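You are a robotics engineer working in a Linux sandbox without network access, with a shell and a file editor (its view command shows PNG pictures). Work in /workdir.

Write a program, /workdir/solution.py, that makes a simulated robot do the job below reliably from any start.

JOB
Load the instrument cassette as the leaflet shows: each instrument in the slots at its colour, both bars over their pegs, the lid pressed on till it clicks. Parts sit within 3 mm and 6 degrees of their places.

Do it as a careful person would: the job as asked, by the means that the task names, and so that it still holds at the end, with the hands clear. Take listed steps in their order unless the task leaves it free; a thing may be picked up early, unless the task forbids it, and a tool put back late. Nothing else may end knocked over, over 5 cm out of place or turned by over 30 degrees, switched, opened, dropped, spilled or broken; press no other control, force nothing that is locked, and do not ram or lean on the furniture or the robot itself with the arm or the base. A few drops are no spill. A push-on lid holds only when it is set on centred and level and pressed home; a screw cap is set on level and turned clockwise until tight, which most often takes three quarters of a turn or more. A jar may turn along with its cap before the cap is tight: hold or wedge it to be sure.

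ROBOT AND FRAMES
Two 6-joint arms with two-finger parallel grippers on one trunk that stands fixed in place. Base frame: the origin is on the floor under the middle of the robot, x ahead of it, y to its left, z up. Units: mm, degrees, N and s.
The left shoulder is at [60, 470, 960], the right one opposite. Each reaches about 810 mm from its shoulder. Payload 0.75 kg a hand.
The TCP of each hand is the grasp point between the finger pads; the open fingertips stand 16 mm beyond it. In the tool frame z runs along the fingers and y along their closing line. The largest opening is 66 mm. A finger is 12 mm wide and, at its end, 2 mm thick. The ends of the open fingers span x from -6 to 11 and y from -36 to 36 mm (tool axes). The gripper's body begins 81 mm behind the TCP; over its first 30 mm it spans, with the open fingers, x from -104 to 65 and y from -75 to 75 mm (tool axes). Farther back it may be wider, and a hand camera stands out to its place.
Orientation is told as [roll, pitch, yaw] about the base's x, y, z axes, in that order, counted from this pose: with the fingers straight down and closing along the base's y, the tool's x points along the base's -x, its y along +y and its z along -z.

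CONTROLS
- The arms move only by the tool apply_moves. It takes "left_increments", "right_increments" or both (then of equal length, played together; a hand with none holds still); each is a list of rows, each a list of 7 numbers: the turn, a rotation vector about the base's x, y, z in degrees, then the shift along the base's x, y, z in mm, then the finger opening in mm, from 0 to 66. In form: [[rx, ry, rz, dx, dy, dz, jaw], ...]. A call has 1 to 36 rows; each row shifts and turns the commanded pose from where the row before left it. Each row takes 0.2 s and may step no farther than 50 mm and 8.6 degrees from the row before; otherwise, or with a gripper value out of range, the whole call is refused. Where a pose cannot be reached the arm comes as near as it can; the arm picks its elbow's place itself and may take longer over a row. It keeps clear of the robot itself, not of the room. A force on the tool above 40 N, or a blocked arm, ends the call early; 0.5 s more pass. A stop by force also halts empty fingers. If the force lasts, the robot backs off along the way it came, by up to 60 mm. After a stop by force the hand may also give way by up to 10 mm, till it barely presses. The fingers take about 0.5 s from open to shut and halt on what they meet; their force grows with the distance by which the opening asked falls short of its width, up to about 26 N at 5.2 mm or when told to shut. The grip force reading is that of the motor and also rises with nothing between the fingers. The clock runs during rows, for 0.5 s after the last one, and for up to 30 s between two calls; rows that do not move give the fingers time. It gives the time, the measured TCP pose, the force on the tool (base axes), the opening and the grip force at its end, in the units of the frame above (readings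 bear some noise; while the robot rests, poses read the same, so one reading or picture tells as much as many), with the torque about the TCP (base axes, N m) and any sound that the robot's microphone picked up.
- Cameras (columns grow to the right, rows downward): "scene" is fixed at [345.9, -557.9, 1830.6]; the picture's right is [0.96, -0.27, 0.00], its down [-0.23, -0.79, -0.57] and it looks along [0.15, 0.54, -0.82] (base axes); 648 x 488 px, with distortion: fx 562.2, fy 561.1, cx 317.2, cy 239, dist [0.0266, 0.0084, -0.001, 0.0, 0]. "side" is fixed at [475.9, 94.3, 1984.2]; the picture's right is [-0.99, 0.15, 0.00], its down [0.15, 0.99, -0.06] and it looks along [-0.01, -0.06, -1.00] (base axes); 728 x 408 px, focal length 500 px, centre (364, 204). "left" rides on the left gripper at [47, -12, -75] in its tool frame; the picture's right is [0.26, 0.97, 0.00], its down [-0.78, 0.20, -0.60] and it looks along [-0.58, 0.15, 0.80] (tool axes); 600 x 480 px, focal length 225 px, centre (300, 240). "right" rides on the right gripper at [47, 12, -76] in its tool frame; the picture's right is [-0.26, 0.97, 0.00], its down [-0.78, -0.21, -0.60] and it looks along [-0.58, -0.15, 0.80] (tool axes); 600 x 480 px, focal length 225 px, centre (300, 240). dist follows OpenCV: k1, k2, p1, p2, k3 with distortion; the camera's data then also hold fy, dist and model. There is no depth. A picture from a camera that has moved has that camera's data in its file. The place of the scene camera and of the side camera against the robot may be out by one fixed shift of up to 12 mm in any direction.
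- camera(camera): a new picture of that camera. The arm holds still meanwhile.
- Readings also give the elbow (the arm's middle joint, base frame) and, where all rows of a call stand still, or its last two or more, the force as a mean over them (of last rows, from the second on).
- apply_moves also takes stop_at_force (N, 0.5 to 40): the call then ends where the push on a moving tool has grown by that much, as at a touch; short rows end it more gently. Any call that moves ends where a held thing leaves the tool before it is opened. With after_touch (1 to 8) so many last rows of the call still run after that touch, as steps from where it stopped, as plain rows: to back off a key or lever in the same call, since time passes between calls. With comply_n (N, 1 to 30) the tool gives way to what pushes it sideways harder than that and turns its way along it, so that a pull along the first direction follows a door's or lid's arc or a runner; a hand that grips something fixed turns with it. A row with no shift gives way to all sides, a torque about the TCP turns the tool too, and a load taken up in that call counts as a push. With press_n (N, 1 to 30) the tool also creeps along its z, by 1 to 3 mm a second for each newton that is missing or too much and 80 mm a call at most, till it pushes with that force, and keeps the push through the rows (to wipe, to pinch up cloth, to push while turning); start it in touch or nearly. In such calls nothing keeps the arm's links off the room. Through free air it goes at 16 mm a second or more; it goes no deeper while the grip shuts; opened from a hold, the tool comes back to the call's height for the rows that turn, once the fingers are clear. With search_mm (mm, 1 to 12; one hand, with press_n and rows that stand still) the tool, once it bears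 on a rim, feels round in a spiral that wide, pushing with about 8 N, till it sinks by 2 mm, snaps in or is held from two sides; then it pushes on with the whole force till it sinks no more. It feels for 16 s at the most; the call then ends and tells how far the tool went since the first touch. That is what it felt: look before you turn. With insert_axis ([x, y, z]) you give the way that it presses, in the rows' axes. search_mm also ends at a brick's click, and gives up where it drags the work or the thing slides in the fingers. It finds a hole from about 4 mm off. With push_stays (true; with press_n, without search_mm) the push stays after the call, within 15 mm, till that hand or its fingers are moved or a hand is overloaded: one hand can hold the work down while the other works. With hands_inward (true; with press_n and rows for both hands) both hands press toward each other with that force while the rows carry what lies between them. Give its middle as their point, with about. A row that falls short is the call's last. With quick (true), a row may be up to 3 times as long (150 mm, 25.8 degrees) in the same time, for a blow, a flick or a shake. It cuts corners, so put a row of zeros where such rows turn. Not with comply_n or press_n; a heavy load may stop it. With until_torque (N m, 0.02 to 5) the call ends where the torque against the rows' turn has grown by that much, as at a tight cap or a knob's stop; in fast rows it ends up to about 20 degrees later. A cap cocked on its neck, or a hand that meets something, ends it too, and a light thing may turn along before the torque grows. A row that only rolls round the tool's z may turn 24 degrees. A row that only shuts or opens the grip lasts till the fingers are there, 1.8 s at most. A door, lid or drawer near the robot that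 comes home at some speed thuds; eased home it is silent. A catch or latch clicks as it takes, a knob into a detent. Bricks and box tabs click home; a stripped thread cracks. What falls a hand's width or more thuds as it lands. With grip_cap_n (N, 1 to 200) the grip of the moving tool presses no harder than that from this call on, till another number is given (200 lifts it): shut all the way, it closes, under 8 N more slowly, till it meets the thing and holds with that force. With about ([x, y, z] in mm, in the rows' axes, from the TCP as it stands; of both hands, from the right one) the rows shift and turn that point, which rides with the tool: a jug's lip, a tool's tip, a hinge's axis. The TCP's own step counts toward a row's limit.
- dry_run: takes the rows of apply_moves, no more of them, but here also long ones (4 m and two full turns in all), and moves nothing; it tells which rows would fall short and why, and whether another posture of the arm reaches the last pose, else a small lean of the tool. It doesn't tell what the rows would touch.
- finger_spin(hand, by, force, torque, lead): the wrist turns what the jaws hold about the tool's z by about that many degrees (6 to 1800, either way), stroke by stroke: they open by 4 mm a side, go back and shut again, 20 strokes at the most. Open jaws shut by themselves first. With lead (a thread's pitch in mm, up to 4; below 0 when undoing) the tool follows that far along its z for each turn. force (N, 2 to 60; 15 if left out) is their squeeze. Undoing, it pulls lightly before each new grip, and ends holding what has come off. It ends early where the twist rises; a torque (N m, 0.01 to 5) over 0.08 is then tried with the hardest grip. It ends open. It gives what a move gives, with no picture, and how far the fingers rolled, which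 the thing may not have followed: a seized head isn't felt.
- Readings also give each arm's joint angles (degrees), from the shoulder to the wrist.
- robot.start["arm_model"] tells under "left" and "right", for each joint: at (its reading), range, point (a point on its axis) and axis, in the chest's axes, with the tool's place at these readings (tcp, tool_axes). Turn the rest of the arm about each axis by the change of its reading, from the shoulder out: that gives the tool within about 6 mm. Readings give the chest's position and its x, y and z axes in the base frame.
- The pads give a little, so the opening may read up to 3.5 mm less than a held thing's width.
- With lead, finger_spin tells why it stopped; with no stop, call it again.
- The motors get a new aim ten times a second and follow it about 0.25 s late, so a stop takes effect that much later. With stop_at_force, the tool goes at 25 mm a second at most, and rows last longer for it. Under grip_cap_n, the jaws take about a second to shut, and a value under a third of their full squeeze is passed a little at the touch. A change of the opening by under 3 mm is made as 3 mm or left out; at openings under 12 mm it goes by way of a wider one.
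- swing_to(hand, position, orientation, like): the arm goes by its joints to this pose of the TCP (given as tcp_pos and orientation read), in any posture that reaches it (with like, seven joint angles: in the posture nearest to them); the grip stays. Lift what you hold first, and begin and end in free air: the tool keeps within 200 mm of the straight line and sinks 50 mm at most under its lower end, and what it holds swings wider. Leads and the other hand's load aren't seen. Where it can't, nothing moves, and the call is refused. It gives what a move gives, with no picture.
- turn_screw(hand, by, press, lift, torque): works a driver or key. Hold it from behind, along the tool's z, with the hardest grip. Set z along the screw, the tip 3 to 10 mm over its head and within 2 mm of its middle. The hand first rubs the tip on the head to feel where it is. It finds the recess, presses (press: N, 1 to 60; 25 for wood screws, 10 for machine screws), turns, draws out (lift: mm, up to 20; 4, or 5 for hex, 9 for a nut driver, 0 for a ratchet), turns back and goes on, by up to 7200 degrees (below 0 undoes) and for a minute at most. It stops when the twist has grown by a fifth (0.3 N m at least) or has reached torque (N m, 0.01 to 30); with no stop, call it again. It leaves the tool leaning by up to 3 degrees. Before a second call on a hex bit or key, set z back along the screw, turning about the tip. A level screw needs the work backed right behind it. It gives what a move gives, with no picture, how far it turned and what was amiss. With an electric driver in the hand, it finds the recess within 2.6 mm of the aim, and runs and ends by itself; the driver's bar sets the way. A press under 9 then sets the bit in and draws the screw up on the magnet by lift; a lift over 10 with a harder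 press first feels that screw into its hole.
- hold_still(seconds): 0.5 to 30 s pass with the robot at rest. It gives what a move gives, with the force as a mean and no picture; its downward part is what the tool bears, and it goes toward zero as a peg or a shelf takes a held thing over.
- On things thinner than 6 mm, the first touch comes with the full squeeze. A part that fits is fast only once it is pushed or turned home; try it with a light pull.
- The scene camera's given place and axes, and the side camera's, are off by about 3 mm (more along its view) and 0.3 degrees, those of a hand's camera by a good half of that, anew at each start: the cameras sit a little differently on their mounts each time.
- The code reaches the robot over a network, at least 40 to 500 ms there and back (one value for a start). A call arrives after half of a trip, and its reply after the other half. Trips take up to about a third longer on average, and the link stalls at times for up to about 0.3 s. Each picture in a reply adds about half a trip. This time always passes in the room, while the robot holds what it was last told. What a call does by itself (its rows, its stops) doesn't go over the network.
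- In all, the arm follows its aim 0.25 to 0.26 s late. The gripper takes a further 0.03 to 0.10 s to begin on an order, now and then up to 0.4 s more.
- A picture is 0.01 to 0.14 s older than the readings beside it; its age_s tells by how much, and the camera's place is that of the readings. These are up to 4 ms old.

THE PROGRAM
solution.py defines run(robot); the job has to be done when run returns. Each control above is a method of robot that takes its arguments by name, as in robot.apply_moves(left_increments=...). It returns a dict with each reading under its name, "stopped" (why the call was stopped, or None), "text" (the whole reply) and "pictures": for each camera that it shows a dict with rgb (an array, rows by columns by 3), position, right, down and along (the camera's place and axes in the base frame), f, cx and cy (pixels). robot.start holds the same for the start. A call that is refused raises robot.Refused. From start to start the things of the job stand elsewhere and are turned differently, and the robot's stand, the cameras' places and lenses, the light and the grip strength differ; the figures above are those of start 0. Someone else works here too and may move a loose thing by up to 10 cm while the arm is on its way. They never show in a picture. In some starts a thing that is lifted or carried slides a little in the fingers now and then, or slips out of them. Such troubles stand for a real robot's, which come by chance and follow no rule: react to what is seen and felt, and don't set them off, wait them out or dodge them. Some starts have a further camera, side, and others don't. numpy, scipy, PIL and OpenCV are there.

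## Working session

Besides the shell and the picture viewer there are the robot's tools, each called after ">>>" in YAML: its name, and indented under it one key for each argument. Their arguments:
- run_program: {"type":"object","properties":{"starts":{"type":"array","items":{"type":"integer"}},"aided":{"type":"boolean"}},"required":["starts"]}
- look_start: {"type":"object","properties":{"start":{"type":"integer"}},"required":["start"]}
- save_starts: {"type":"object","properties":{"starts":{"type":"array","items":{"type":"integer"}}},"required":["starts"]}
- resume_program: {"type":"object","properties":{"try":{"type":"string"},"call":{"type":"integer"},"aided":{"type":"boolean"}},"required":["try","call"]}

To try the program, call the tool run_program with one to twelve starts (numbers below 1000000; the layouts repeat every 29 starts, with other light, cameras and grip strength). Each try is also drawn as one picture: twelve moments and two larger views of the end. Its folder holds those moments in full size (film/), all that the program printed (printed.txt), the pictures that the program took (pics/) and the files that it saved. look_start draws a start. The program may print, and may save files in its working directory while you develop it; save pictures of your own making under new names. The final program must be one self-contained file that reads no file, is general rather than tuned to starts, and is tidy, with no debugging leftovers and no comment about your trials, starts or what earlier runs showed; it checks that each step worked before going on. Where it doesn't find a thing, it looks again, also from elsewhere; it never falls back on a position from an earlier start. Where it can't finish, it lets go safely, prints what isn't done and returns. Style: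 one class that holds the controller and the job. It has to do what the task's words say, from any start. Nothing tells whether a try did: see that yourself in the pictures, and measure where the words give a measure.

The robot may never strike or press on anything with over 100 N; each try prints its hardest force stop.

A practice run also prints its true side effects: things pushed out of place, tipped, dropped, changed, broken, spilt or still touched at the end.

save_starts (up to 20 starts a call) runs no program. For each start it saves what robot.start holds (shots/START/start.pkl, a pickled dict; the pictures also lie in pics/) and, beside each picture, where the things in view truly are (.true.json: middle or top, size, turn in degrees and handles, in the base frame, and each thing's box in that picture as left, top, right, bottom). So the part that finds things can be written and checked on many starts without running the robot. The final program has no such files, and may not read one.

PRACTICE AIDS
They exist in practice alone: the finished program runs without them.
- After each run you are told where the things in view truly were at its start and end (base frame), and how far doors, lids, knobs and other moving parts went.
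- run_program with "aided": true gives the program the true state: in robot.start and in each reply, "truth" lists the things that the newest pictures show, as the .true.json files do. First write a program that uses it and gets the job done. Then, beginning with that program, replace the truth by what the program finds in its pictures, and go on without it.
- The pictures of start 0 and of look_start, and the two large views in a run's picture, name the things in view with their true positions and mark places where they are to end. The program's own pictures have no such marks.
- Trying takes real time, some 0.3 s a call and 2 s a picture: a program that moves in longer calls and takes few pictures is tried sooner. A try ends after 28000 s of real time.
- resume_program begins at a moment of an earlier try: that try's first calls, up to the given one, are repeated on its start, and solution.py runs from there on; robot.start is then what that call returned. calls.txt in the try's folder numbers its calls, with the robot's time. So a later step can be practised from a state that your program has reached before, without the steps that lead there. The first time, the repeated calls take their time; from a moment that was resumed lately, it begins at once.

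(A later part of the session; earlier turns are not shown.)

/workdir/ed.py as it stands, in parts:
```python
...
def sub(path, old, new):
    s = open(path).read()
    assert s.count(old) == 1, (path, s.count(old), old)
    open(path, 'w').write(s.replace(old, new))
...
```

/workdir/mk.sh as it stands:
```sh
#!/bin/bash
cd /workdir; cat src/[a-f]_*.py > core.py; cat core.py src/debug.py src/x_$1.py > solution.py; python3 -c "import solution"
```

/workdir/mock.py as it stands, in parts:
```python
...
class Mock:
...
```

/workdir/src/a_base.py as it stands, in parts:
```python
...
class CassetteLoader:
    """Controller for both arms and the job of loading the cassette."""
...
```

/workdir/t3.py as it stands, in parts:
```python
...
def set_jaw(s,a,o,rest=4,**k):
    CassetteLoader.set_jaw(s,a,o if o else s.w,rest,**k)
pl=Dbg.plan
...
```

```bash
cd /workdir && cat src/c_vision.py
```

```text
    # ---------------------------------------------------------------- pictures

    def new_view(self, name, picture):
        """An undistorted, white-balanced picture with its camera's pose and the part of it left free."""
        focal = np.array([picture["f"], picture.get("fy", picture["f"])], float)
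        centre = np.array([picture["cx"], picture["cy"]]) - 0.5
        rgb = np.asarray(picture["rgb"], np.float32)
        if np.any(picture.get("dist")):
            matrix = np.array([[focal[0], 0, centre[0]], [0, focal[1], centre[1]], [0, 0, 1]])
            rgb = cv2.undistort(rgb, matrix, np.array(picture["dist"], float))
        high, low = rgb.max(2), rgb.min(2)
        pale = (low > 0.75 * high) & (high > np.percentile(high, 60)) & (high < 250)
        if pale.sum() > 500:
            white = np.median(rgb[pale], axis=0)
            rgb = rgb * (white.mean() / white)
        view = SimpleNamespace(name=name, rgb=rgb, focal=focal, centre=centre, tints={},
                               free=np.ones(rgb.shape[:2], np.float32))
        if name in self.arms:
            arm = self.arms[name]
            view.pose = arm.mount
            for piece in (BLADE, KNUCKLE):
                for side in (1, -1):
                    corners = project(view, (piece + (0, arm.width / 2, 0)) * (1, side, 1))
                    cv2.fillConvexPoly(view.free, cv2.convexHull(np.round(corners).astype(np.int32)), 0)
            view.free = cv2.erode(view.free, np.ones((5, 5), np.uint8))
            view.pose = self.tool(arm) @ arm.mount
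        else:
            view.pose = self.left.base @ frame([picture[k] for k in ("right", "down", "along")],
                                               picture["position"])
        return view

    def snap(self, name):
        return self.new_view(name, self.robot.camera(camera=name)["pictures"][name])

    @staticmethod
    def tint(view, colour):
        """How strongly each pixel shows the colour, and whether it is of that colour at all."""
        if colour not in view.tints:
            r, g, b = cv2.split(cv2.GaussianBlur(view.rgb, (0, 0), 0.6))
            angle = np.radians(HUES[colour])
            u, v = r - (g + b) / 2, (g - b) * 0.866
            along, beside = u * np.cos(angle) + v * np.sin(angle), v * np.cos(angle) - u * np.sin(angle)
            spread = 0.21 if colour in ("red", "orange", "yellow") else 0.4
            strength = (along * np.clip(2.5 - 1.5 * np.abs(beside) / (spread * np.abs(along) + 2), 0, 1)).clip(0)
            strength = (strength / (np.maximum(np.maximum(r, g), b) + 60)).astype(np.float32)
            view.tints[colour] = strength, (strength > (0.17 if colour == "teal" else 0.19)) * view.free
        return view.tints[colour]

    @staticmethod
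    def find_holes(view, plane, extent):
        """Centres (x, y in the plane) of the dark holes seen on a plane, within the extent."""
        steps = np.arange(-extent, extent, 0.5)
        pixels = project(view, carry(plane, np.stack(np.meshgrid(steps, steps, [0.0]), -1)[:, :, 0]))
        grey = np.log(sample(view.rgb.mean(2), pixels) + 10)
        core = cv2.GaussianBlur(grey, (0, 0), 2.2)
        response = cv2.GaussianBlur(grey, (0, 0), 3.6) - core
        peaks = (response == cv2.dilate(response, np.ones((9, 9), np.uint8))) & (response > 0.012)
        free = cv2.erode(sample(view.free, pixels), np.ones((15, 15), np.uint8), borderValue=0)
        rows, columns = np.nonzero(peaks & (free > 0.99))
        if not len(rows):
            return np.zeros((0, 2))
        circle = 9 * np.exp(2j * np.pi * np.arange(16) / 16)
        ring = sample(core, np.stack([columns[:, None] + circle.real, rows[:, None] + circle.imag], -1))
        ring -= core[rows, columns, None]
        whole = ring.min(1) > 0.6 * ring.mean(1)
        fine = []
        for dr, dc in ((0, 1), (1, 0)):
            before, at, after = (response[rows + k * dr, columns + k * dc] for k in (-1, 0, 1))
            fine.append((after - before) / (2 * (2 * at - before - after) + 1e-9))
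        return (np.column_stack([columns + fine[0], rows + fine[1]]) / 2 - extent)[whole]

    @staticmethod
    def number_holes(points):
        """Which points form a square lattice of about unit pitch, and the map onto its cells."""
        distances, neighbours = cKDTree(points).query(points, 5)
        links = (points[neighbours[:, 1:]] - points[:, None]) @ (1, 1j)
        regular = np.abs(distances[:, 1:] - 1) < 0.2
        seeds = sorted(np.nonzero(regular.sum(1) >= 3)[0], key=lambda i: length(points[i]) - 2 * regular[i].sum())
        best = np.zeros(len(points), bool), None
        for seed in seeds[:48:8]:
            angle = np.degrees(np.angle(np.sum(links[seed][regular[seed]] ** 4)) / 4)
            mapping = (turn(z=-angle) @ shift(*-points[seed]))[np.ix_([0, 1, 3], [0, 1, 3])]
            for radius in (1.6, 2.5, 4, 6, 9, 13, 26, 26):
                cells = cv2.perspectiveTransform(points[None], mapping)[0]
                used = np.linalg.norm(cells - np.round(cells), axis=1) < (0.25 if radius < 10 else 0.12)
                used &= np.linalg.norm(cells, axis=1) < radius
                spread = np.ptp(np.round(cells[used]), axis=0).min() if used.any() else 0
                if used.sum() >= 16 and spread >= 3:
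                    found = cv2.findHomography(points[used], np.round(cells[used]))[0]
                    mapping = mapping if found is None else found
                elif used.sum() >= 4 and spread >= 1:
                    known = np.column_stack([points[used], np.ones(used.sum())])
                    mapping[:2] = np.linalg.lstsq(known, np.round(cells[used]), rcond=None)[0].T
            if used.sum() > best[0].sum():
                best = used, mapping
        return best

    def fit_holes(self, view, guess, doubt, pattern, marks, walled=False):
        """Pose of a perforated plate near the guess (doubt: by how many mm that is likely off).

        The lattice repeats, so each step of it is scored by the holes that are and aren't seen and by
        the marks (colour: points on the plate). Returns score, pose and the holes seen, or None.
        """
        extent = 125
        points = self.find_holes(view, guess, extent)
        used, mapping = self.number_holes(points / HOLE_PITCH) if len(points) >= 25 else (np.zeros(1), None)
        if used.sum() < 25:
            return None
        cells = np.round(cv2.perspectiveTransform(points[None, used] / HOLE_PITCH, mapping)[0])
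        pixels = project(view, carry(guess, np.pad(points[used], ((0, 0), (0, 1)))))

        def adjusted(pose, holes, seen, **options):
            fit = least_squares(lambda step: (project(view, carry(nudged(pose, step), holes)) - seen).ravel(),
                                np.zeros(6), **options)
            return nudged(pose, fit.x), np.linalg.norm(fit.fun.reshape(-1, 2), axis=1)

        holes = np.pad((cells - mapping[:2, 2] / mapping[2, 2]) * HOLE_PITCH, ((0, 0), (0, 1)))
        lattice = adjusted(guess @ turn(z=-heading(mapping[:, 0])), holes, pixels, method="lm")[0]
        steps = np.mgrid[-12:13, -12:13, 0:1].reshape(3, -1).T[:, None] * HOLE_PITCH
        steps = steps + wrapped(holes[0] - pattern[0], HOLE_PITCH)
        eye = (inverse(lattice) @ view.pose)[:3, 3] - steps

        def showing(spots):
            at = project(view, carry(lattice, spots + steps))
            visible = (sample(view.free, at) > 0.5) & np.all(np.abs(spots + steps) < extent - 4, -1)
            if walled:
                rim = spots + (eye - spots) * (RIM[2] - spots[:, 2:]) / (eye - spots)[..., 2:]
                visible &= np.all(np.abs(rim[..., :2]) < RIM[:2] - 6.5, -1)
            return at, visible

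        distances, match = cKDTree(holes).query(pattern + steps, distance_upper_bound=1)
        visible, marked, matched = showing(pattern)[1], 0, 0
        for colour, spots in marks.items():
            at, shown = showing(spots)
            marked, matched = marked + shown.sum(1), matched + np.sum(shown * sample(self.tint(view, colour)[1], at), 1)
        away = project(view, carry(lattice, steps[:, 0])) - project(view, guess[:3, 3])
        away = np.linalg.norm(away / view.focal, axis=1) * length((view.pose - guess)[:3, 3])
        scores = (np.sum(visible * (1.5 * (distances < 1) - 0.5), 1) + 2.5 * matched - marked
                  - np.minimum(2 * (away / doubt) ** 2, 14 + away / 10))
        second, best = np.argsort(scores)[-2:]
        seen = distances[best] < 1
        self.last_holes = round(scores[best] - scores[second]), int(seen.sum()), int(visible[best].sum()), int(matched[best]), int(marked[best])
        needed = max(25, 0 if walled else 0.6 * visible[best].sum())
        if scores[best] < scores[second] + 4 or seen.sum() < needed or matched[best] < 0.4 * marked[best] - 2:
            return None
        pose, errors = adjusted(lattice @ shift(*steps[best, 0]), pattern[seen], pixels[match[best, seen]],
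                                loss="cauchy", f_scale=0.2)
        good = errors < 0.7
        return (scores[best], pose, pattern[seen][good]) if good.sum() >= max(25, 0.7 * seen.sum()) else None

    # ---------------------------------------------------------------- calibration

    def calibrate(self, arm):
        """Fit joint offsets, camera mount and the arm's place to its sightings of the floor."""
        sightings = arm.sightings[:7] + arm.sightings[7:][-14:]
        start = arm.base

        def model(x):
            return (turn(z=x[3]) @ shift(*x[:3]) @ start, np.concatenate([[0], x[4:9]]),
                    nudged(arm.given_mount, x[9:]))

        def misfit(x):
            base, offsets, mount = model(x)
            errors = [gap(base @ self.chain(arm, s.q + offsets)[0] @ mount @ s.seen, s.place)
                      * s.weights * (3 if s is sightings[-1] else 1) for s in sightings]
            return np.concatenate(errors + [x / ([30] * 3 + [3] + [1, 1, 2.5, 2.5, 2.5] + [1.7] * 3 + [0.17] * 3)])

        first = np.concatenate([np.zeros(4), arm.offsets[1:], gap(arm.mount, arm.given_mount)])
        arm.base, arm.offsets, arm.mount = model(least_squares(misfit, first, method="lm", xtol=1e-4, ftol=1e-4).x)

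    def sight_floor(self, arm, view):
        """If the view shows the cassette's floor, note whether it has moved, and calibrate on it."""
        loaded = [part.colour for part in self.parts if part.done]
        marks = {colour: np.array([(x, y, SLOT_Z) for x in (-46, -20, -7, 7, 20, 46)] if colour in loaded else
                                  [(x, y + side, 0) for x in (-9, 0, 9) for side in (-5.5, 5.5)])
                 for colour, y in self.slots.items()}
        novice = len(arm.sightings) < 4
        found = self.fit_holes(view, self.cassette, 15 if novice else 3, FLOOR_HOLES, marks, walled=True)
        if found is None:
            return False
        _, pose, holes = found
        middle = shift(*holes.mean(0))
        error = gap(pose @ middle, self.cassette @ middle)
        self.last_floor = error
        if not novice and max(abs(error[2]), 2 * length(error[3:5])) > 3:
            self.move_cassette(pose)
            return True
        if not novice and max(length(error[:2]), 2.5 * abs(error[5])) > 1.1:
            self.move_cassette(nudged(self.cassette @ middle, error * (1, 1, 0, 0, 0, 1)) @ inverse(middle))
        narrowest = np.sqrt(np.linalg.eigvalsh(np.cov(holes[:, :2].T))[0])
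        tilt = 0.04 + 0.08 * length((view.pose - pose @ middle)[:3, 3]) / narrowest / np.sqrt(len(holes))
        arm.sightings.append(SimpleNamespace(
            q=arm.q, seen=inverse(view.pose) @ pose @ middle, place=self.cassette @ middle,
            weights=1 / np.array([0.25, 0.25, 0.3, tilt, tilt, 0.06])))
        self.calibrate(arm)
        view.pose = self.tool(arm) @ arm.mount
        return True

    def move_cassette(self, pose):
        """Note that the cassette, with all that lies in it, has come to this pose."""
        for part in self.parts:
            if part.pose is not None and self.over_cassette(part.pose):
                part.pose = pose @ inverse(self.cassette) @ part.pose
        self.cassette = pose

    def over_cassette(self, pose):
        return bool(np.all(np.abs(carry(inverse(self.cassette), pose[:3, 3])[:2]) < RIM[:2]))

    def find_tags(self, view):
        """The cassette's pose from its row of colour tags, or None."""
        level = view.pose[2, 3] - 500
        blobs = []
        for colour in INSTRUMENTS:
            mask = self.tint(view, colour)[1].astype(np.uint8)
            count, labels, boxes, _ = cv2.connectedComponentsWithStats(mask)
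            for i in np.nonzero(boxes[1:, 4] > 25)[0] + 1:
                points = on_level(view, np.argwhere(labels == i)[:, ::-1], level)[:, :2]
                sides = np.sqrt(12 * np.linalg.eigvalsh(np.cov(points.T)).clip(0))
                if sides[1] < 2.2 * sides[0]:
                    blobs.append((points.mean(0), np.sqrt(sides.prod()), colour))
        rows = []
        for first, size, colour in blobs:
            for last, _, other in blobs:
                step = (last - first) / 5
                if other == colour or not 0.6 < size / max(length(step), 1e-6) < 1.15:
                    continue
                row = [min(blobs, key=lambda b: length(b[0] - first - k * step)) for k in range(6)]
                worst = max(length(b[0] - first - k * step) for k, b in enumerate(row))
                scale = SLOT_PITCH / length(step)
                middle = np.append((first + last) / 2, level)
                middle = view.pose[:3, 3] + (middle - view.pose[:3, 3]) * scale
                in_reach = length(carry(inverse(self.left.base), middle) - self.left.points[1]) < 850
                if len({b[2] for b in row}) == 6 and worst * scale < 5 and in_reach and step[1] > 0:
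                    rows.append((worst * scale, shift(*middle) @ turn(z=heading(step) - 90), [b[2] for b in row]))
        return min(rows, key=lambda row: row[0])[1:] if rows else None
```

```bash
cd /workdir && cat src/d_parts.py src/debug.py src/x_job.py src/x_chaos.py mock.py ed.py
```

```text
    # ---------------------------------------------------------------- finding the parts

    @staticmethod
    def new_part(name, kind, colour):
        half = HALF[kind]
        if kind == "instrument":
            ring = np.exp(2j * np.pi * np.arange(20) / 20)
            hull = np.array([(x, radius * c.real, radius * c.imag) for c in ring
                             for x, radius in [(-54.3, 2.6), (-45, 5.5), (45, 5.5), (54.3, 2.6)]])
        else:
            hull = np.vstack([block(-half + cut, half - cut) for cut in 1 - np.eye(3)])
        return SimpleNamespace(name=name, kind=kind, colour=colour, half=half, hull=hull, home=None,
                               pose=None, done=False, missed=[])

    def search(self, view, part, near, radius):
        """Rough poses of the best matches for the part's coloured body within the radius, the best first."""
        mask = self.tint(view, part.colour)[1].copy()
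        for other in self.parts:
            if other is not part and other.colour == part.colour and other.pose is not None:
                axis = project(view, carry(other.pose, np.outer(np.linspace(-0.9, 0.9, 20), other.half * (1, 0, 0))))
                if sample(mask, axis[None]).sum() > 0.8 * sample(view.free, axis[None]).sum() + 0.1:
                    outline = project(view, carry(other.pose, block(-other.half - 2, other.half + 2)))
                    cv2.fillConvexPoly(mask, cv2.convexHull(np.round(outline).astype(np.int32)), 0)
        long, wide = part.half[:2]
        steps = np.arange(-radius - long, radius + long + 1, 2.0)
        grid = np.stack(np.meshgrid(steps, steps, [0.0]), -1)[:, :, 0] + near[:3, 3]
        pixels = project(view, grid)
        coloured, free = sample(mask, pixels), sample(view.free, pixels)
        if coloured.sum() < 0.4 * long * wide:
            return
        window = tuple(slice(max(k.min() - int(long), 0), k.max() + int(long)) for k in np.nonzero(coloured))
        grid, coloured, free = grid[window], coloured[window], free[window]
        span = np.arange(-int(long / 2) - 6, int(long / 2) + 7) * 2.0
        angles, scores = heading(near[:, 0]) + np.arange(-90, 90, 3), []
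        for angle in angles:
            spot = (span[None] + 1j * span[:, None]) * np.exp(-1j * np.radians(angle))
            outside = np.maximum(np.abs(spot.real) - long, np.abs(spot.imag) - wide)
            core, flank = (outside < -1).astype(np.float32), (np.abs(outside - 8) < 3).astype(np.float32)
            scores.append(cv2.filter2D(2 * coloured - free, -1, core / core.sum(), borderType=cv2.BORDER_CONSTANT)
                          - cv2.filter2D(coloured, -1, flank / flank.sum(), borderType=cv2.BORDER_CONSTANT))
        distance = np.linalg.norm(grid - near[:3, 3], axis=-1)
        score = np.max(scores, 0) - np.where(distance > radius, 9, 0.1 * distance / radius)
        for _ in range(3):
            at = np.unravel_index(score.argmax(), score.shape)
            if score[at] < 0.4:
                return
            if distance[at] < radius - 3:
                yield shift(*grid[at]) @ turn(z=angles[np.argmax([layer[at] for layer in scores])])
            score[np.linalg.norm(grid - grid[at], axis=-1) < long] = 0

    def trace(self, view, part, pose, reach):
        """Points of the part's outline at this pose, and the colour edges found within reach (mm) of them."""
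        corners = project(view, carry(pose, part.hull))
        ring = cv2.convexHull(corners.astype(np.float32), returnPoints=False)[:, 0]
        sides = corners[np.roll(ring, -1)] - corners[ring]
        ends = np.cumsum(np.linalg.norm(sides, axis=1))
        marks = np.linspace(0, ends[-1], 300, endpoint=False)
        side = np.searchsorted(ends, marks, "right")
        back = ((ends[side] - marks) / np.linalg.norm(sides[side], axis=1))[:, None]
        points = part.hull[ring[side]] * back + part.hull[np.roll(ring, -1)[side]] * (1 - back)
        pixels, normals = project(view, carry(pose, points)), unit(sides[side][:, ::-1] * (1, -1))
        limit = np.maximum(reach * view.focal[0] / carry(inverse(view.pose) @ pose, points)[:, 2:].clip(30), 3.5)
        offsets = np.arange(-limit.max() - 2, limit.max() + 2.1, 0.5)
        probes = pixels[:, None] + normals[:, None] * offsets[:, None]
        profile, free = sample(self.tint(view, part.colour)[0], probes), sample(view.free, probes) > 0.99
        fall = (profile[:, :-4] - profile[:, 4:]) * free[:, :-4] * free[:, 4:]
        before, peak, after, offsets = fall[:, :-2], fall[:, 1:-1], fall[:, 2:], offsets[3:-3]
        merit = peak * (peak >= before) * (peak > after) * (before > 0) * (after > 0) * (np.abs(offsets) < limit)
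        at = np.argmax(merit * (1 - 0.3 * (offsets / limit) ** 2), 1)
        fine = 0.25 * (after - before) / np.maximum(2 * peak - before - after, 1e-6)
        edge, found = offsets[at] + fine[np.arange(len(at)), at], merit.max(1) > 0.045
        visible = sample(view.free, pixels[None])[0] > 0.99
        return points[found], (pixels + normals * edge[:, None])[found], normals[found], visible.sum()

    @staticmethod
    def sharpened(view, edges, normals):
        """The edge points moved along their normals to where the colours of both sides mix evenly."""
        offsets = np.arange(-2.5, 2.6, 0.25)[:, None]
        for _ in range(2):
            colours = sample(view.rgb, edges[:, None] + normals[:, None] * offsets)
            colours -= 0.6 * colours.mean(2, keepdims=True)
            colours -= colours[:, -3:].mean(1, keepdims=True)
            inner = colours[:, :3].mean(1, keepdims=True)
            share = np.sum(colours * inner, 2) / (np.sum(inner ** 2, 2) + 1e-6)
            edges = edges + normals * (0.625 * np.sum(share.clip(0.3, 0.7) - 0.5, 1, keepdims=True)).clip(-1.5, 1.5)
        return edges

    def fit_outline(self, view, part, guess, held=False):
        """How well the part's outline fits near the guess, and its pose; or None.

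        An outline tells little about the roll, and little about height and pitch unless both ends
        are in sight: what it doesn't tell is kept from the guess unless that is clearly wrong.
        """
        def posed(x):
            return guess @ nudged(np.eye(4), x[:6])

        def misfit(x):
            errors = np.sum((project(view, carry(posed(x), points)) - edges) * normals, 1) + x[6]
            return np.sign(errors) * softness * np.sqrt(np.log1p((errors / softness) ** 2))

        doubts = np.array((2.5, 1, 1.5, 1.5, 2, 1, 1) if held else (8, 8, 8, 2, 2.5, 8, 1), float)
        x, height = np.zeros(7), doubts[2]
        for reach, softness in [(7, 3.0), (4, 1.5), (2, 0.7), (1.6, 0.7), (1.2, 0.5)]:
            points, edges, normals, visible = self.trace(view, part, posed(x), reach)
            if len(points) < 40:
                return None
            if reach <= 2:
                edges, doubts[6] = self.sharpened(view, edges, normals), 0.4
            whole = np.ptp(points[:, 0]) > 1.95 * part.half[0]
            doubts[2] = height if whole else 0.05
            x = least_squares(lambda x: np.concatenate([misfit(x) / 1.3, x / doubts]), x, method="lm",
                              xtol=1e-4, ftol=1e-4).x
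            if reach == 2:
                self.free_fit = x.copy()
                if held:
                    kept = 0 if whole and part.kind == "bar" else 2
                else:
                    kept = 2.5 if whole else 90
                doubts[3:5] = np.where(np.abs(x[3:5]) < (5, kept), 0.02, doubts[3:5])
        support = np.sum(np.abs(misfit(x)) < 0.6)
        self.last_fit = (len(points), int(support), int(visible), round(float(x[6]), 2), int(whole)), edges
        return (support + 50 * whole, posed(x)) if support > max(40, 0.45 * visible) else None

    def fit_lid(self, view, guess, doubt):
        """How well the lid's perforation fits near the guess, either way round, and its pose; or None."""
        marks = {"teal": np.array([(x, y, 2 * HALF["lid"][2]) for x in (-4, 4) for y in (-20, -10, 0, 10, 20)])}
        fits = (self.fit_holes(view, guess @ turn(z=angle) @ PLATE, doubt, LID_HOLES, marks) for angle in (0, 180))
        return best_of((fit[0], fit[1] @ inverse(PLATE)) for fit in fits if fit)

    def spot(self, view, part, near, radius, rises=(0,)):
        """Take the part's pose from the view if it lies within the radius, about so much higher."""
        def first_fit(rise):
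            fits = (self.fit_lid(view, guess, 6) if part.kind == "lid" else self.fit_outline(view, part, guess)
                    for guess in self.search(view, part, shift(z=rise) @ near, radius))
            return next(filter(None, fits), None)

        fit = best_of(map(first_fit, rises))
        if fit:
            part.pose = fit[1]
        return bool(fit)

    def spot_in_hand(self, arm, view):
        """Take the pose of the load between the fingers from the view."""
        part, tool = arm.load, self.tool(arm)
        if part.kind == "lid":
            fit = self.fit_lid(view, tool @ arm.held, 3)
        else:
            fit = self.fit_outline(view, part, tool @ arm.held, held=True)
        if fit:
            arm.held = inverse(tool) @ fit[1]
        return bool(fit)


import pickle, traceback, time
np.set_printoptions(linewidth=200, precision=2, suppress=True)
def p6(T): return np.round(np.append(T[:3,3], [np.degrees(np.arcsin(T[2,1])), np.degrees(np.arcsin(T[2,0])), heading(T[:,0])]), 1)
class Dbg(CassetteLoader):
    def __init__(s, robot):
        s.V = []; s.M = []; s.calls = 0; s.tag = ''; s.truth = None; s.f = open('log.txt', 'w'); s.last_holes = s.last_floor = s.last_fit = None
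        super().__init__(robot)
    def log(s, *a): print('%3d' % s.calls, *a, file=s.f, flush=True)
    def say(s, *a): s.log(*a); print(*a)
    def accept(s, reply):
        super().accept(reply); s.calls += 1
        extra = [l for l in reply.get('text', '').split('\n') if l and not l.startswith(('left', 'right', 'chest', 'time'))]
        if reply['stopped'] or any('heard' in l and 'snap' not in l for l in extra): s.say('   !!', s.calls, reply['stopped'], '|', extra)
        elif extra: s.log('   text', extra)
    def snap(s, name):
        r = s.robot.camera(camera=name); s.calls += 1; v = s.new_view(name, r['pictures'][name]); s.truth = r.get('truth')
        a = s.arms.get(name)
        s.V.append(dict(name=name, tag=s.tag, pic=dict(r['pictures'][name], rgb=cv2.imencode('.png', np.asarray(r['pictures'][name]['rgb'], np.uint8), [cv2.IMWRITE_PNG_COMPRESSION, 2])[1]), truth=s.truth, call=s.calls, pose=v.pose, q=a and a.q, width=a and a.width, mount=a and a.mount, tools={k: s.tool(b) for k, b in s.arms.items()},
                        cassette=s.cassette, held=a and a.held, load=a and a.load and a.load.name, parts={p.name: p.pose for p in s.parts}, fits=[]))
        v.index = len(s.V) - 1
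        return v
    def sight_floor(s, arm, view):
        s.last_holes = s.last_floor = None; c = s.cassette; e = super().sight_floor(arm, view)
        s.log('    floor v%d' % view.index, arm.name[0], s.last_holes, s.last_floor, 'mount', gap(arm.mount, arm.given_mount)[:3])
        s.V[view.index]['pose'] = view.pose; s.V[view.index]['cassette'] = s.cassette
        if c is not s.cassette: (s.say if length((c - s.cassette)[:3, 3]) > 4 else s.log)('  CASSETTE MOVED', p6(s.cassette))
        return e
    def follow(s, arm, path):
        a = (s.calls, arm.name, arm.q, arm.side, arm.aim, arm.bias, path[-1], len(path)); super().follow(arm, path)
        s.M.append(a + (arm.q, arm.side, arm.aim))
    def spot(s, view, part, near, radius, rises=(0,)):
        s.last_fit = s.last_holes = None; ok = super().spot(view, part, near, radius, rises)
        s.log('   spot v%d' % view.index, part.name, ok and p6(inverse(s.cassette) @ part.pose), s.last_fit and (s.last_fit[0], s.free_fit[3:5]) or s.last_holes)
        s.V[view.index]['fits'].append((part.name, part.pose if ok else None))
        return ok
    def spot_in_hand(s, arm, view):
        s.last_fit = s.last_holes = None; h = arm.held; ok = super().spot_in_hand(arm, view)
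        s.log('   hand v%d' % view.index, ok, 'change', gap(inverse(h) @ arm.held, np.eye(4)), 'at', p6(inverse(s.cassette) @ s.tool(arm) @ arm.held), 'w', arm.width, s.last_fit and (s.last_fit[0], s.free_fit[:5]) or s.last_holes)
        s.V[view.index]['fits'].append((arm.load.name, s.tool(arm) @ arm.held if ok else None))
        return ok
    def plan(s, part):
        t = time.time(); arm, grip, goal = r = super().plan(part)
        if arm is None: s.log('NO PLAN', part.name, round(time.time() - t, 1)); return r
        z = grip.tool[:3, 2]
        s.log('PLAN', part.name, arm.name, 'z', z, 'y', grip.tool[:3, 1], 'off', round(carry(grip.tool, PAD)[0], 1), 'jaw', round(grip.jaw, 1), 'goal', p6(goal), round(time.time() - t, 1)); s.tag = part.name
        return r
    def settle(s, arm, goal, points, across, height, tries=6):
        e = lambda: (carry(s.tool(arm), points) - carry(goal, points)).ravel()
        e0 = e(); c = s.calls; ok = super().settle(arm, goal, points, across, height, tries)
        s.log('   settle', ok, s.calls - c, e0.round(1), '->', e().round(1), 'F', s.reply.get(arm.name + '_wrist_force'))
        return ok
    def lower(s, arm, goal, points):
        c = s.calls; r = super().lower(arm, goal, points)
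        s.log('   lower', round(r, 1), s.calls - c, (carry(s.tool(arm), points) - carry(goal, points)).ravel().round(1), 'F', s.reply.get(arm.name + '_wrist_force'))
        return r
    def send(s, arm, aims, rest=2, **o):
        super().send(arm, aims, rest, **o)
        if s.pressing: s.log('    push', s.reply.get(arm.name + '_wrist_force'), s.reply.get(arm.name + '_moment'), p6(inverse(s.cassette) @ s.tool(arm) @ arm.held), s.reply.get('heard'))
    pressing = False
    def press(s, arm):
        s.pressing = True
        try: return super().press(arm)
        finally: s.pressing = False
    def checkpoint(s):
        pickle.dump({k: v for k, v in vars(s).items() if k not in ('robot', 'f', 'V', 'M', 'reply', 'truth', 'last_fit') and not callable(v)}, open('ck_%d.pkl' % s.calls, 'wb'))
    def set_jaw(s, arm, opening, rest=4, **o):
        super().set_jaw(arm, opening, rest, **o)
        if rest > 2: s.log('   jaw', round(opening, 1), arm.width, s.reply.get(arm.name + '_grip_force'))
    def load(s, part):
        c = s.calls; n = len(s.V); s.checkpoint()
        try: super().load(part)
        finally: (s.log if part.done and len(s.V) - n < 6 else s.say)(('ok' if part.done else 'FAILED'), part.name[:3], '%.1f %.1f' % s.misplacement(part)[:2], 'c%d' % c, 'p%d' % (len(s.V) - n))
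    def dump(s):
        pickle.dump(dict(V=s.V, M=s.M, slots=s.slots, start={k: v for k, v in s.robot.start.items()}, arms={k: vars(a) for k, a in s.arms.items()}), open('log.pkl', 'wb'))
class Resumed:
    def __init__(s, robot, start): s._r = robot; s.start = start
    def __getattr__(s, n): return getattr(s._r, n)
RESUME = None
def run(robot):
    if RESUME:
        folder = '/workdir/runs/' + RESUME[0]
        k = Dbg(Resumed(robot, pickle.load(open(folder + '/log.pkl', 'rb'))['start']))
        vars(k).update(pickle.load(open(folder + '/ck_%d.pkl' % RESUME[1], 'rb')))
    else: k = Dbg(robot)
    try: body(k)
    except Exception: print('CRASH'); traceback.print_exc(file=k.f); raise SystemExit(1)
    finally: k.dump()
def body(k):
    if RESUME: k.prepare = lambda: None
    k.run()
def body(k):
    rng = np.random.default_rng(int(np.asarray(k.robot.start['pictures']['left']['rgb']).sum()) % 100000)
    names = [p.name for p in k.parts]; w = np.array([1] * 6 + [1.6, 1.6, 2.2])
    drops = set(rng.choice(names, 3, replace=False, p=w / w.sum())); moves = set(rng.choice(names, 2, replace=False))
    if RESUME: k.prepare = lambda: None; drops = moves = set()
    insert, load = k.insert, k.load
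    def insert2(arm, goal):
        if arm.load.name in drops:
            drops.remove(arm.load.name); T = k.tool(arm); f = rng.uniform(0.1, 0.95)
            k.travel(arm, k.lifted(arm, nudged(T, gap(k.cassette @ goal @ inverse(arm.held), T) * f), 0))
            k.say('DROP', arm.load.name[:3], p6(k.tool(arm) @ arm.held)[[0, 1, 2, 5]], 'c%d' % k.calls)
            k.set_jaw(arm, 30); k.set_jaw(arm, 0)
            raise RuntimeError('')
        insert(arm, goal)
    def load2(part):
        if part.name in moves:
            moves.remove(part.name); a = rng.uniform(0, 6.3)
            part.pose = nudged(part.pose, np.array([np.cos(a), np.sin(a), 0, 0, 0, rng.uniform(-.4, .4)]) * rng.uniform(30, 100)); k.log('MOVE', part.name, p6(part.pose))
        load(part)
    recover = k.recover
    def recover2():
        k.checkpoint(); recover()
    k.insert, k.load, k.recover = insert2, load2, recover2
    k.run()
import pickle,numpy as np,copy
from kin import *
class Mock:
    class Refused(Exception): pass
    def __init__(s,n):
        s.start=pickle.load(open(f'/workdir/shots/{n}/start.pkl','rb')); s.r={k:v for k,v in s.start.items() if k not in('pictures','arm_model')}; s.r['stopped']=None
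        s.a={h:Arm(s.start,h) for h in('left','right')}; s.q={h:np.array(s.start[h+'_joint angles'])[J] for h in s.a}; s.c=copy.deepcopy(s.q)
        s.lo=np.array([-.3,.45,.1,-.45,-.15,-.25]); s.hi=np.array([.3,2.2,1.1,0,.15,.25]); s.P={h:list(s.a[h].fk(s.c[h])[:2]) for h in s.a}
    def out(s):
        for h in s.a:
            p,R,_=s.a[h].fk(s.q[h]); s.r[h+'_tcp_pos']=list(p); s.r[h+'_orientation']=list(rpy(R)); s.r[h+'_joint angles']=list(np.insert(s.q[h],2,0))
        return dict(s.r)
    def go(s,h,q0):
        s.c[h],e=s.a[h].ik(*s.P[h],q0); assert e<.1,e
        s.q[h]=np.clip(s.q[h],s.c[h]+s.lo,s.c[h]+s.hi)
    def swing_to(s,hand,position,orientation,like):
        s.P[hand]=[np.array(position),ori(orientation)]; s.go(hand,np.array(like)[J]); return s.out()
    def apply_moves(s,**k):
        for h in s.a:
            rows=k.get(h+'_increments',[]); assert len(rows)<=36
            for r in rows:
                assert np.linalg.norm(r[:3])<=8.6 and np.linalg.norm(r[3:6])<=50,r
                s.P[h]=[s.P[h][0]+r[3:6],rot(r[:3])@s.P[h][1]]; s.go(h,s.c[h]); s.r[h+'_grip_width']=r[6]
        return s.out()
    def camera(s,camera): return dict(pictures={camera:s.start['pictures'][camera]})
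A, B, C, D, E, F, G = ['/workdir/src/' + n for n in ('a_base.py', 'b_motion.py', 'c_vision.py', 'd_parts.py', 'e_plan.py', 'f_job.py', 'debug.py')]
def sub(path, old, new):
    s = open(path).read()
    assert s.count(old) == 1, (path, s.count(old), old)
    open(path, 'w').write(s.replace(old, new))
def between(path, start, end, new):
    s = open(path).read(); a = s.index(start); b = s.index(end, a + 1) if end else len(s)
    open(path, 'w').write(s[:a] + new + s[b:])
```

```bash
cd /workdir && python3 - <<'E'
from ed import *
sub('mock.py',"s.r[h+'_grip_width']=r[6]","s.r[h+'_grip_width']=r[6] or Mock.w")
sub('t3.py',"    CassetteLoader.set_jaw(s,a,o if o else s.w,rest,**k)","    mock.Mock.w=s.w; CassetteLoader.set_jaw(s,a,o,rest,**k)")
E
time python3 t3.py 3 2>&1 | cut -c1-300 | head -20
```

```text
3 fir:l l41 r-6 s8 o20 j28 | sec:l l43 r-13 s8 o-66 j29 | lid:r l45 r-0 s0 o-0 j27
real	0m4.999s
user	0m5.090s
sys	0m0.059s
```

```bash
cd /workdir && ls shots | sort -n | tr '\n' ' '; (python3 t3.py $(seq 0 14) > /tmp/a.txt 2>&1 & python3 t3.py $(seq 15 28) > /tmp/b.txt 2>&1; wait); cat /tmp/a.txt /tmp/b.txt | cut -c1-260 | head -50
```

```text
0 1 2 3 4 5 6 7 8 9 10 11 12 13 14 15 16 17 18 19 20 21 22 23 24 25 26 27 28 29 30 31 32 33 34 35 36 37 38 39 0 ora:l l36 r6 s-0 o0 j24 | pur:l l36 r-0 s-0 o0 j23 | fir:l l41 r-0 s-0 o20 j26 | sec:l l45 r-0 s8 o-66 j27 | lid:l l31 r-6 s-0 o0 j28
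1 fir:l l30 r-0 s-0 o20 j26 | sec:l l36 r-6 s-0 o20 j27 | lid:r l41 r-0 s0 o-0 j27 STAGE[ -11.  -117.8]
2 fir:l l30 r-0 s-0 o20 j26 | sec:l l46 r-13 s-0 o20 j24
3 fir:l l41 r-6 s8 o20 j28 | sec:l l43 r-13 s8 o-66 j29 | lid:r l45 r-0 s0 o-0 j27
4 fir:l l30 r-0 s-0 o20 j26 | sec:l l41 r-0 s-0 o20 j26 | lid:r l45 r-0 s0 o-0 j27 STAGE[ -10.2 -121.9]
5 fir:l l30 r-0 s-0 o20 j26 | sec:l l36 r-0 s-0 o20 j26 | lid:r l41 r-0 s0 o-0 j27 STAGE[ -10.4 -121.3]
6 fir:l l30 r-0 s-0 o20 j26 | sec:l l36 r-0 s-0 o20 j26 | lid:r l36 r-0 s0 o-0 j27 STAGE[ -10.8 -119. ]
7 ora:l l32 r13 s-0 o0 j21 | pur:l l36 r-0 s-0 o0 j23 | fir:l l41 r-0 s-0 o20 j26 | sec:l l46 r-13 s-0 o-25 j24 | lid:r l41 r-0 s0 o-0 j27
8 ora:l l31 r6 s-0 o0 j24 | fir:l l41 r-0 s-0 o20 j26 | sec:l l45 r-6 s-0 o20 j27 | lid:r l45 r6 s-8 o-0 j29 STAGE[ -21.6 -126.9]
9 fir:l l31 r-6 s-0 o20 j27 | sec:r l41 r6 s0 o-25 j27
10 ora:l l31 r6 s-0 o0 j24 | fir:l l41 r-6 s-0 o20 j27 | sec:l l45 r-0 s16 o-66 j28 | lid:r l36 r-0 s0 o-0 j27
11 fir:l l30 r-0 s-0 o20 j26 | sec:l l45 r-0 s8 o-25 j27 | lid:r l41 r-0 s0 o-0 j27 STAGE[ -39.8 -118.7]
12 fir:l l30 r-0 s-0 o20 j26 | sec:l l41 r-6 s8 o-25 j28
13 fir:l l48 r-20 s8 o0 j30 | sec:r l45 r6 s0 o-66 j27 | lid:r l36 r-0 s0 o-0 j27
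14 fir:l l30 r-0 s-0 o20 j26 | sec:l l36 r-6 s-0 o20 j27 | lid:r l45 r-0 s-0 o0 j27 STAGE[-10.6  30. ] | lid:l l31 r-6 s0 o-0 j28
15 fir:l l30 r-0 s-0 o20 j26 | sec:l l30 r-0 s-0 o20 j26 | lid:r l45 r-0 s0 o-0 j27
16 ora:l l41 r6 s-0 o12 j20 | pur:l l36 r-0 s-0 o0 j23 | fir:l l45 r-6 s8 o20 j28 | sec:r l45 r6 s0 o-38 j27
17 fir:l l43 r-13 s8 o20 j29 | sec:l l41 r-20 s8 o-66 j26 | lid:r l45 r-0 s0 o-0 j27
18 fir:l l30 r-0 s-0 o20 j26 | sec:l l36 r-6 s-0 o20 j27 | lid:r l41 r-0 s-0 o0 j27 STAGE[-10.6  60. ]
19 fir:l l30 r-0 s-0 o20 j26 | sec:l l46 r-13 s-0 o20 j24
20 ora:l l36 r6 s-0 o0 j24 | fir:l l41 r-6 s-0 o20 j27 | sec:r l41 r6 s-8 o-25 j28
21 fir:l l30 r-0 s-0 o20 j26 | sec:l l46 r-13 s-0 o20 j24 | lid:r l36 r-0 s0 o-0 j27
22 fir:l l31 r-6 s-0 o20 j27 | sec:l l41 r-6 s8 o-25 j28
23 ora:l l31 r6 s-0 o0 j24 | fir:l l46 r-13 s8 o20 j29 | sec:l l48 r-20 s8 o-78 j30 STAGE[ 42.4 -45. ] | sec:l l30 r-0 s-0 o20 j26 | lid:r l45 r-0 s0 o-0 j27 STAGE[ -41.6 -145.9] | lid:l l32 r-13 s24 o0 j26
24 ora:l l36 r6 s-0 o0 j24 | pur:l l36 r-0 s-0 o0 j23 | fir:l l46 r-13 s8 o0 j29 | sec:r l48 r20 s0 o-66 j29 | lid:r l41 r-0 s0 o-0 j27
25 fir:l l41 r-0 s-0 o20 j26 | sec:l l45 r-0 s16 o-25 j28 | lid:r l36 r-0 s0 o-0 j27
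26 fir:l l43 r-13 s8 o20 j29 | sec:r l46 r13 s0 o-25 j24 | lid:r l36 r-0 s0 o-0 j27
27 fir:l l41 r-0 s-0 o20 j26 | fir:l l41 r-0 s-0 o20 j26 | sec:l l45 r-0 s-0 o20 j26 | lid:r l36 r-0 s0 o-0 j27
28 fir:l l41 r-0 s-0 o20 j26 | sec:l l43 r-13 s-0 o20 j24 | lid:r l45 r6 s-8 o-0 j29 STAGE[ -22.4 -125.3]
```

```bash
cd /workdir && ./mk.sh job && df -h /workdir | tail -1 && du -sh runs
```

```text
/dev/vda        252G  2.9G   79G   4% /
1.2G	runs
```

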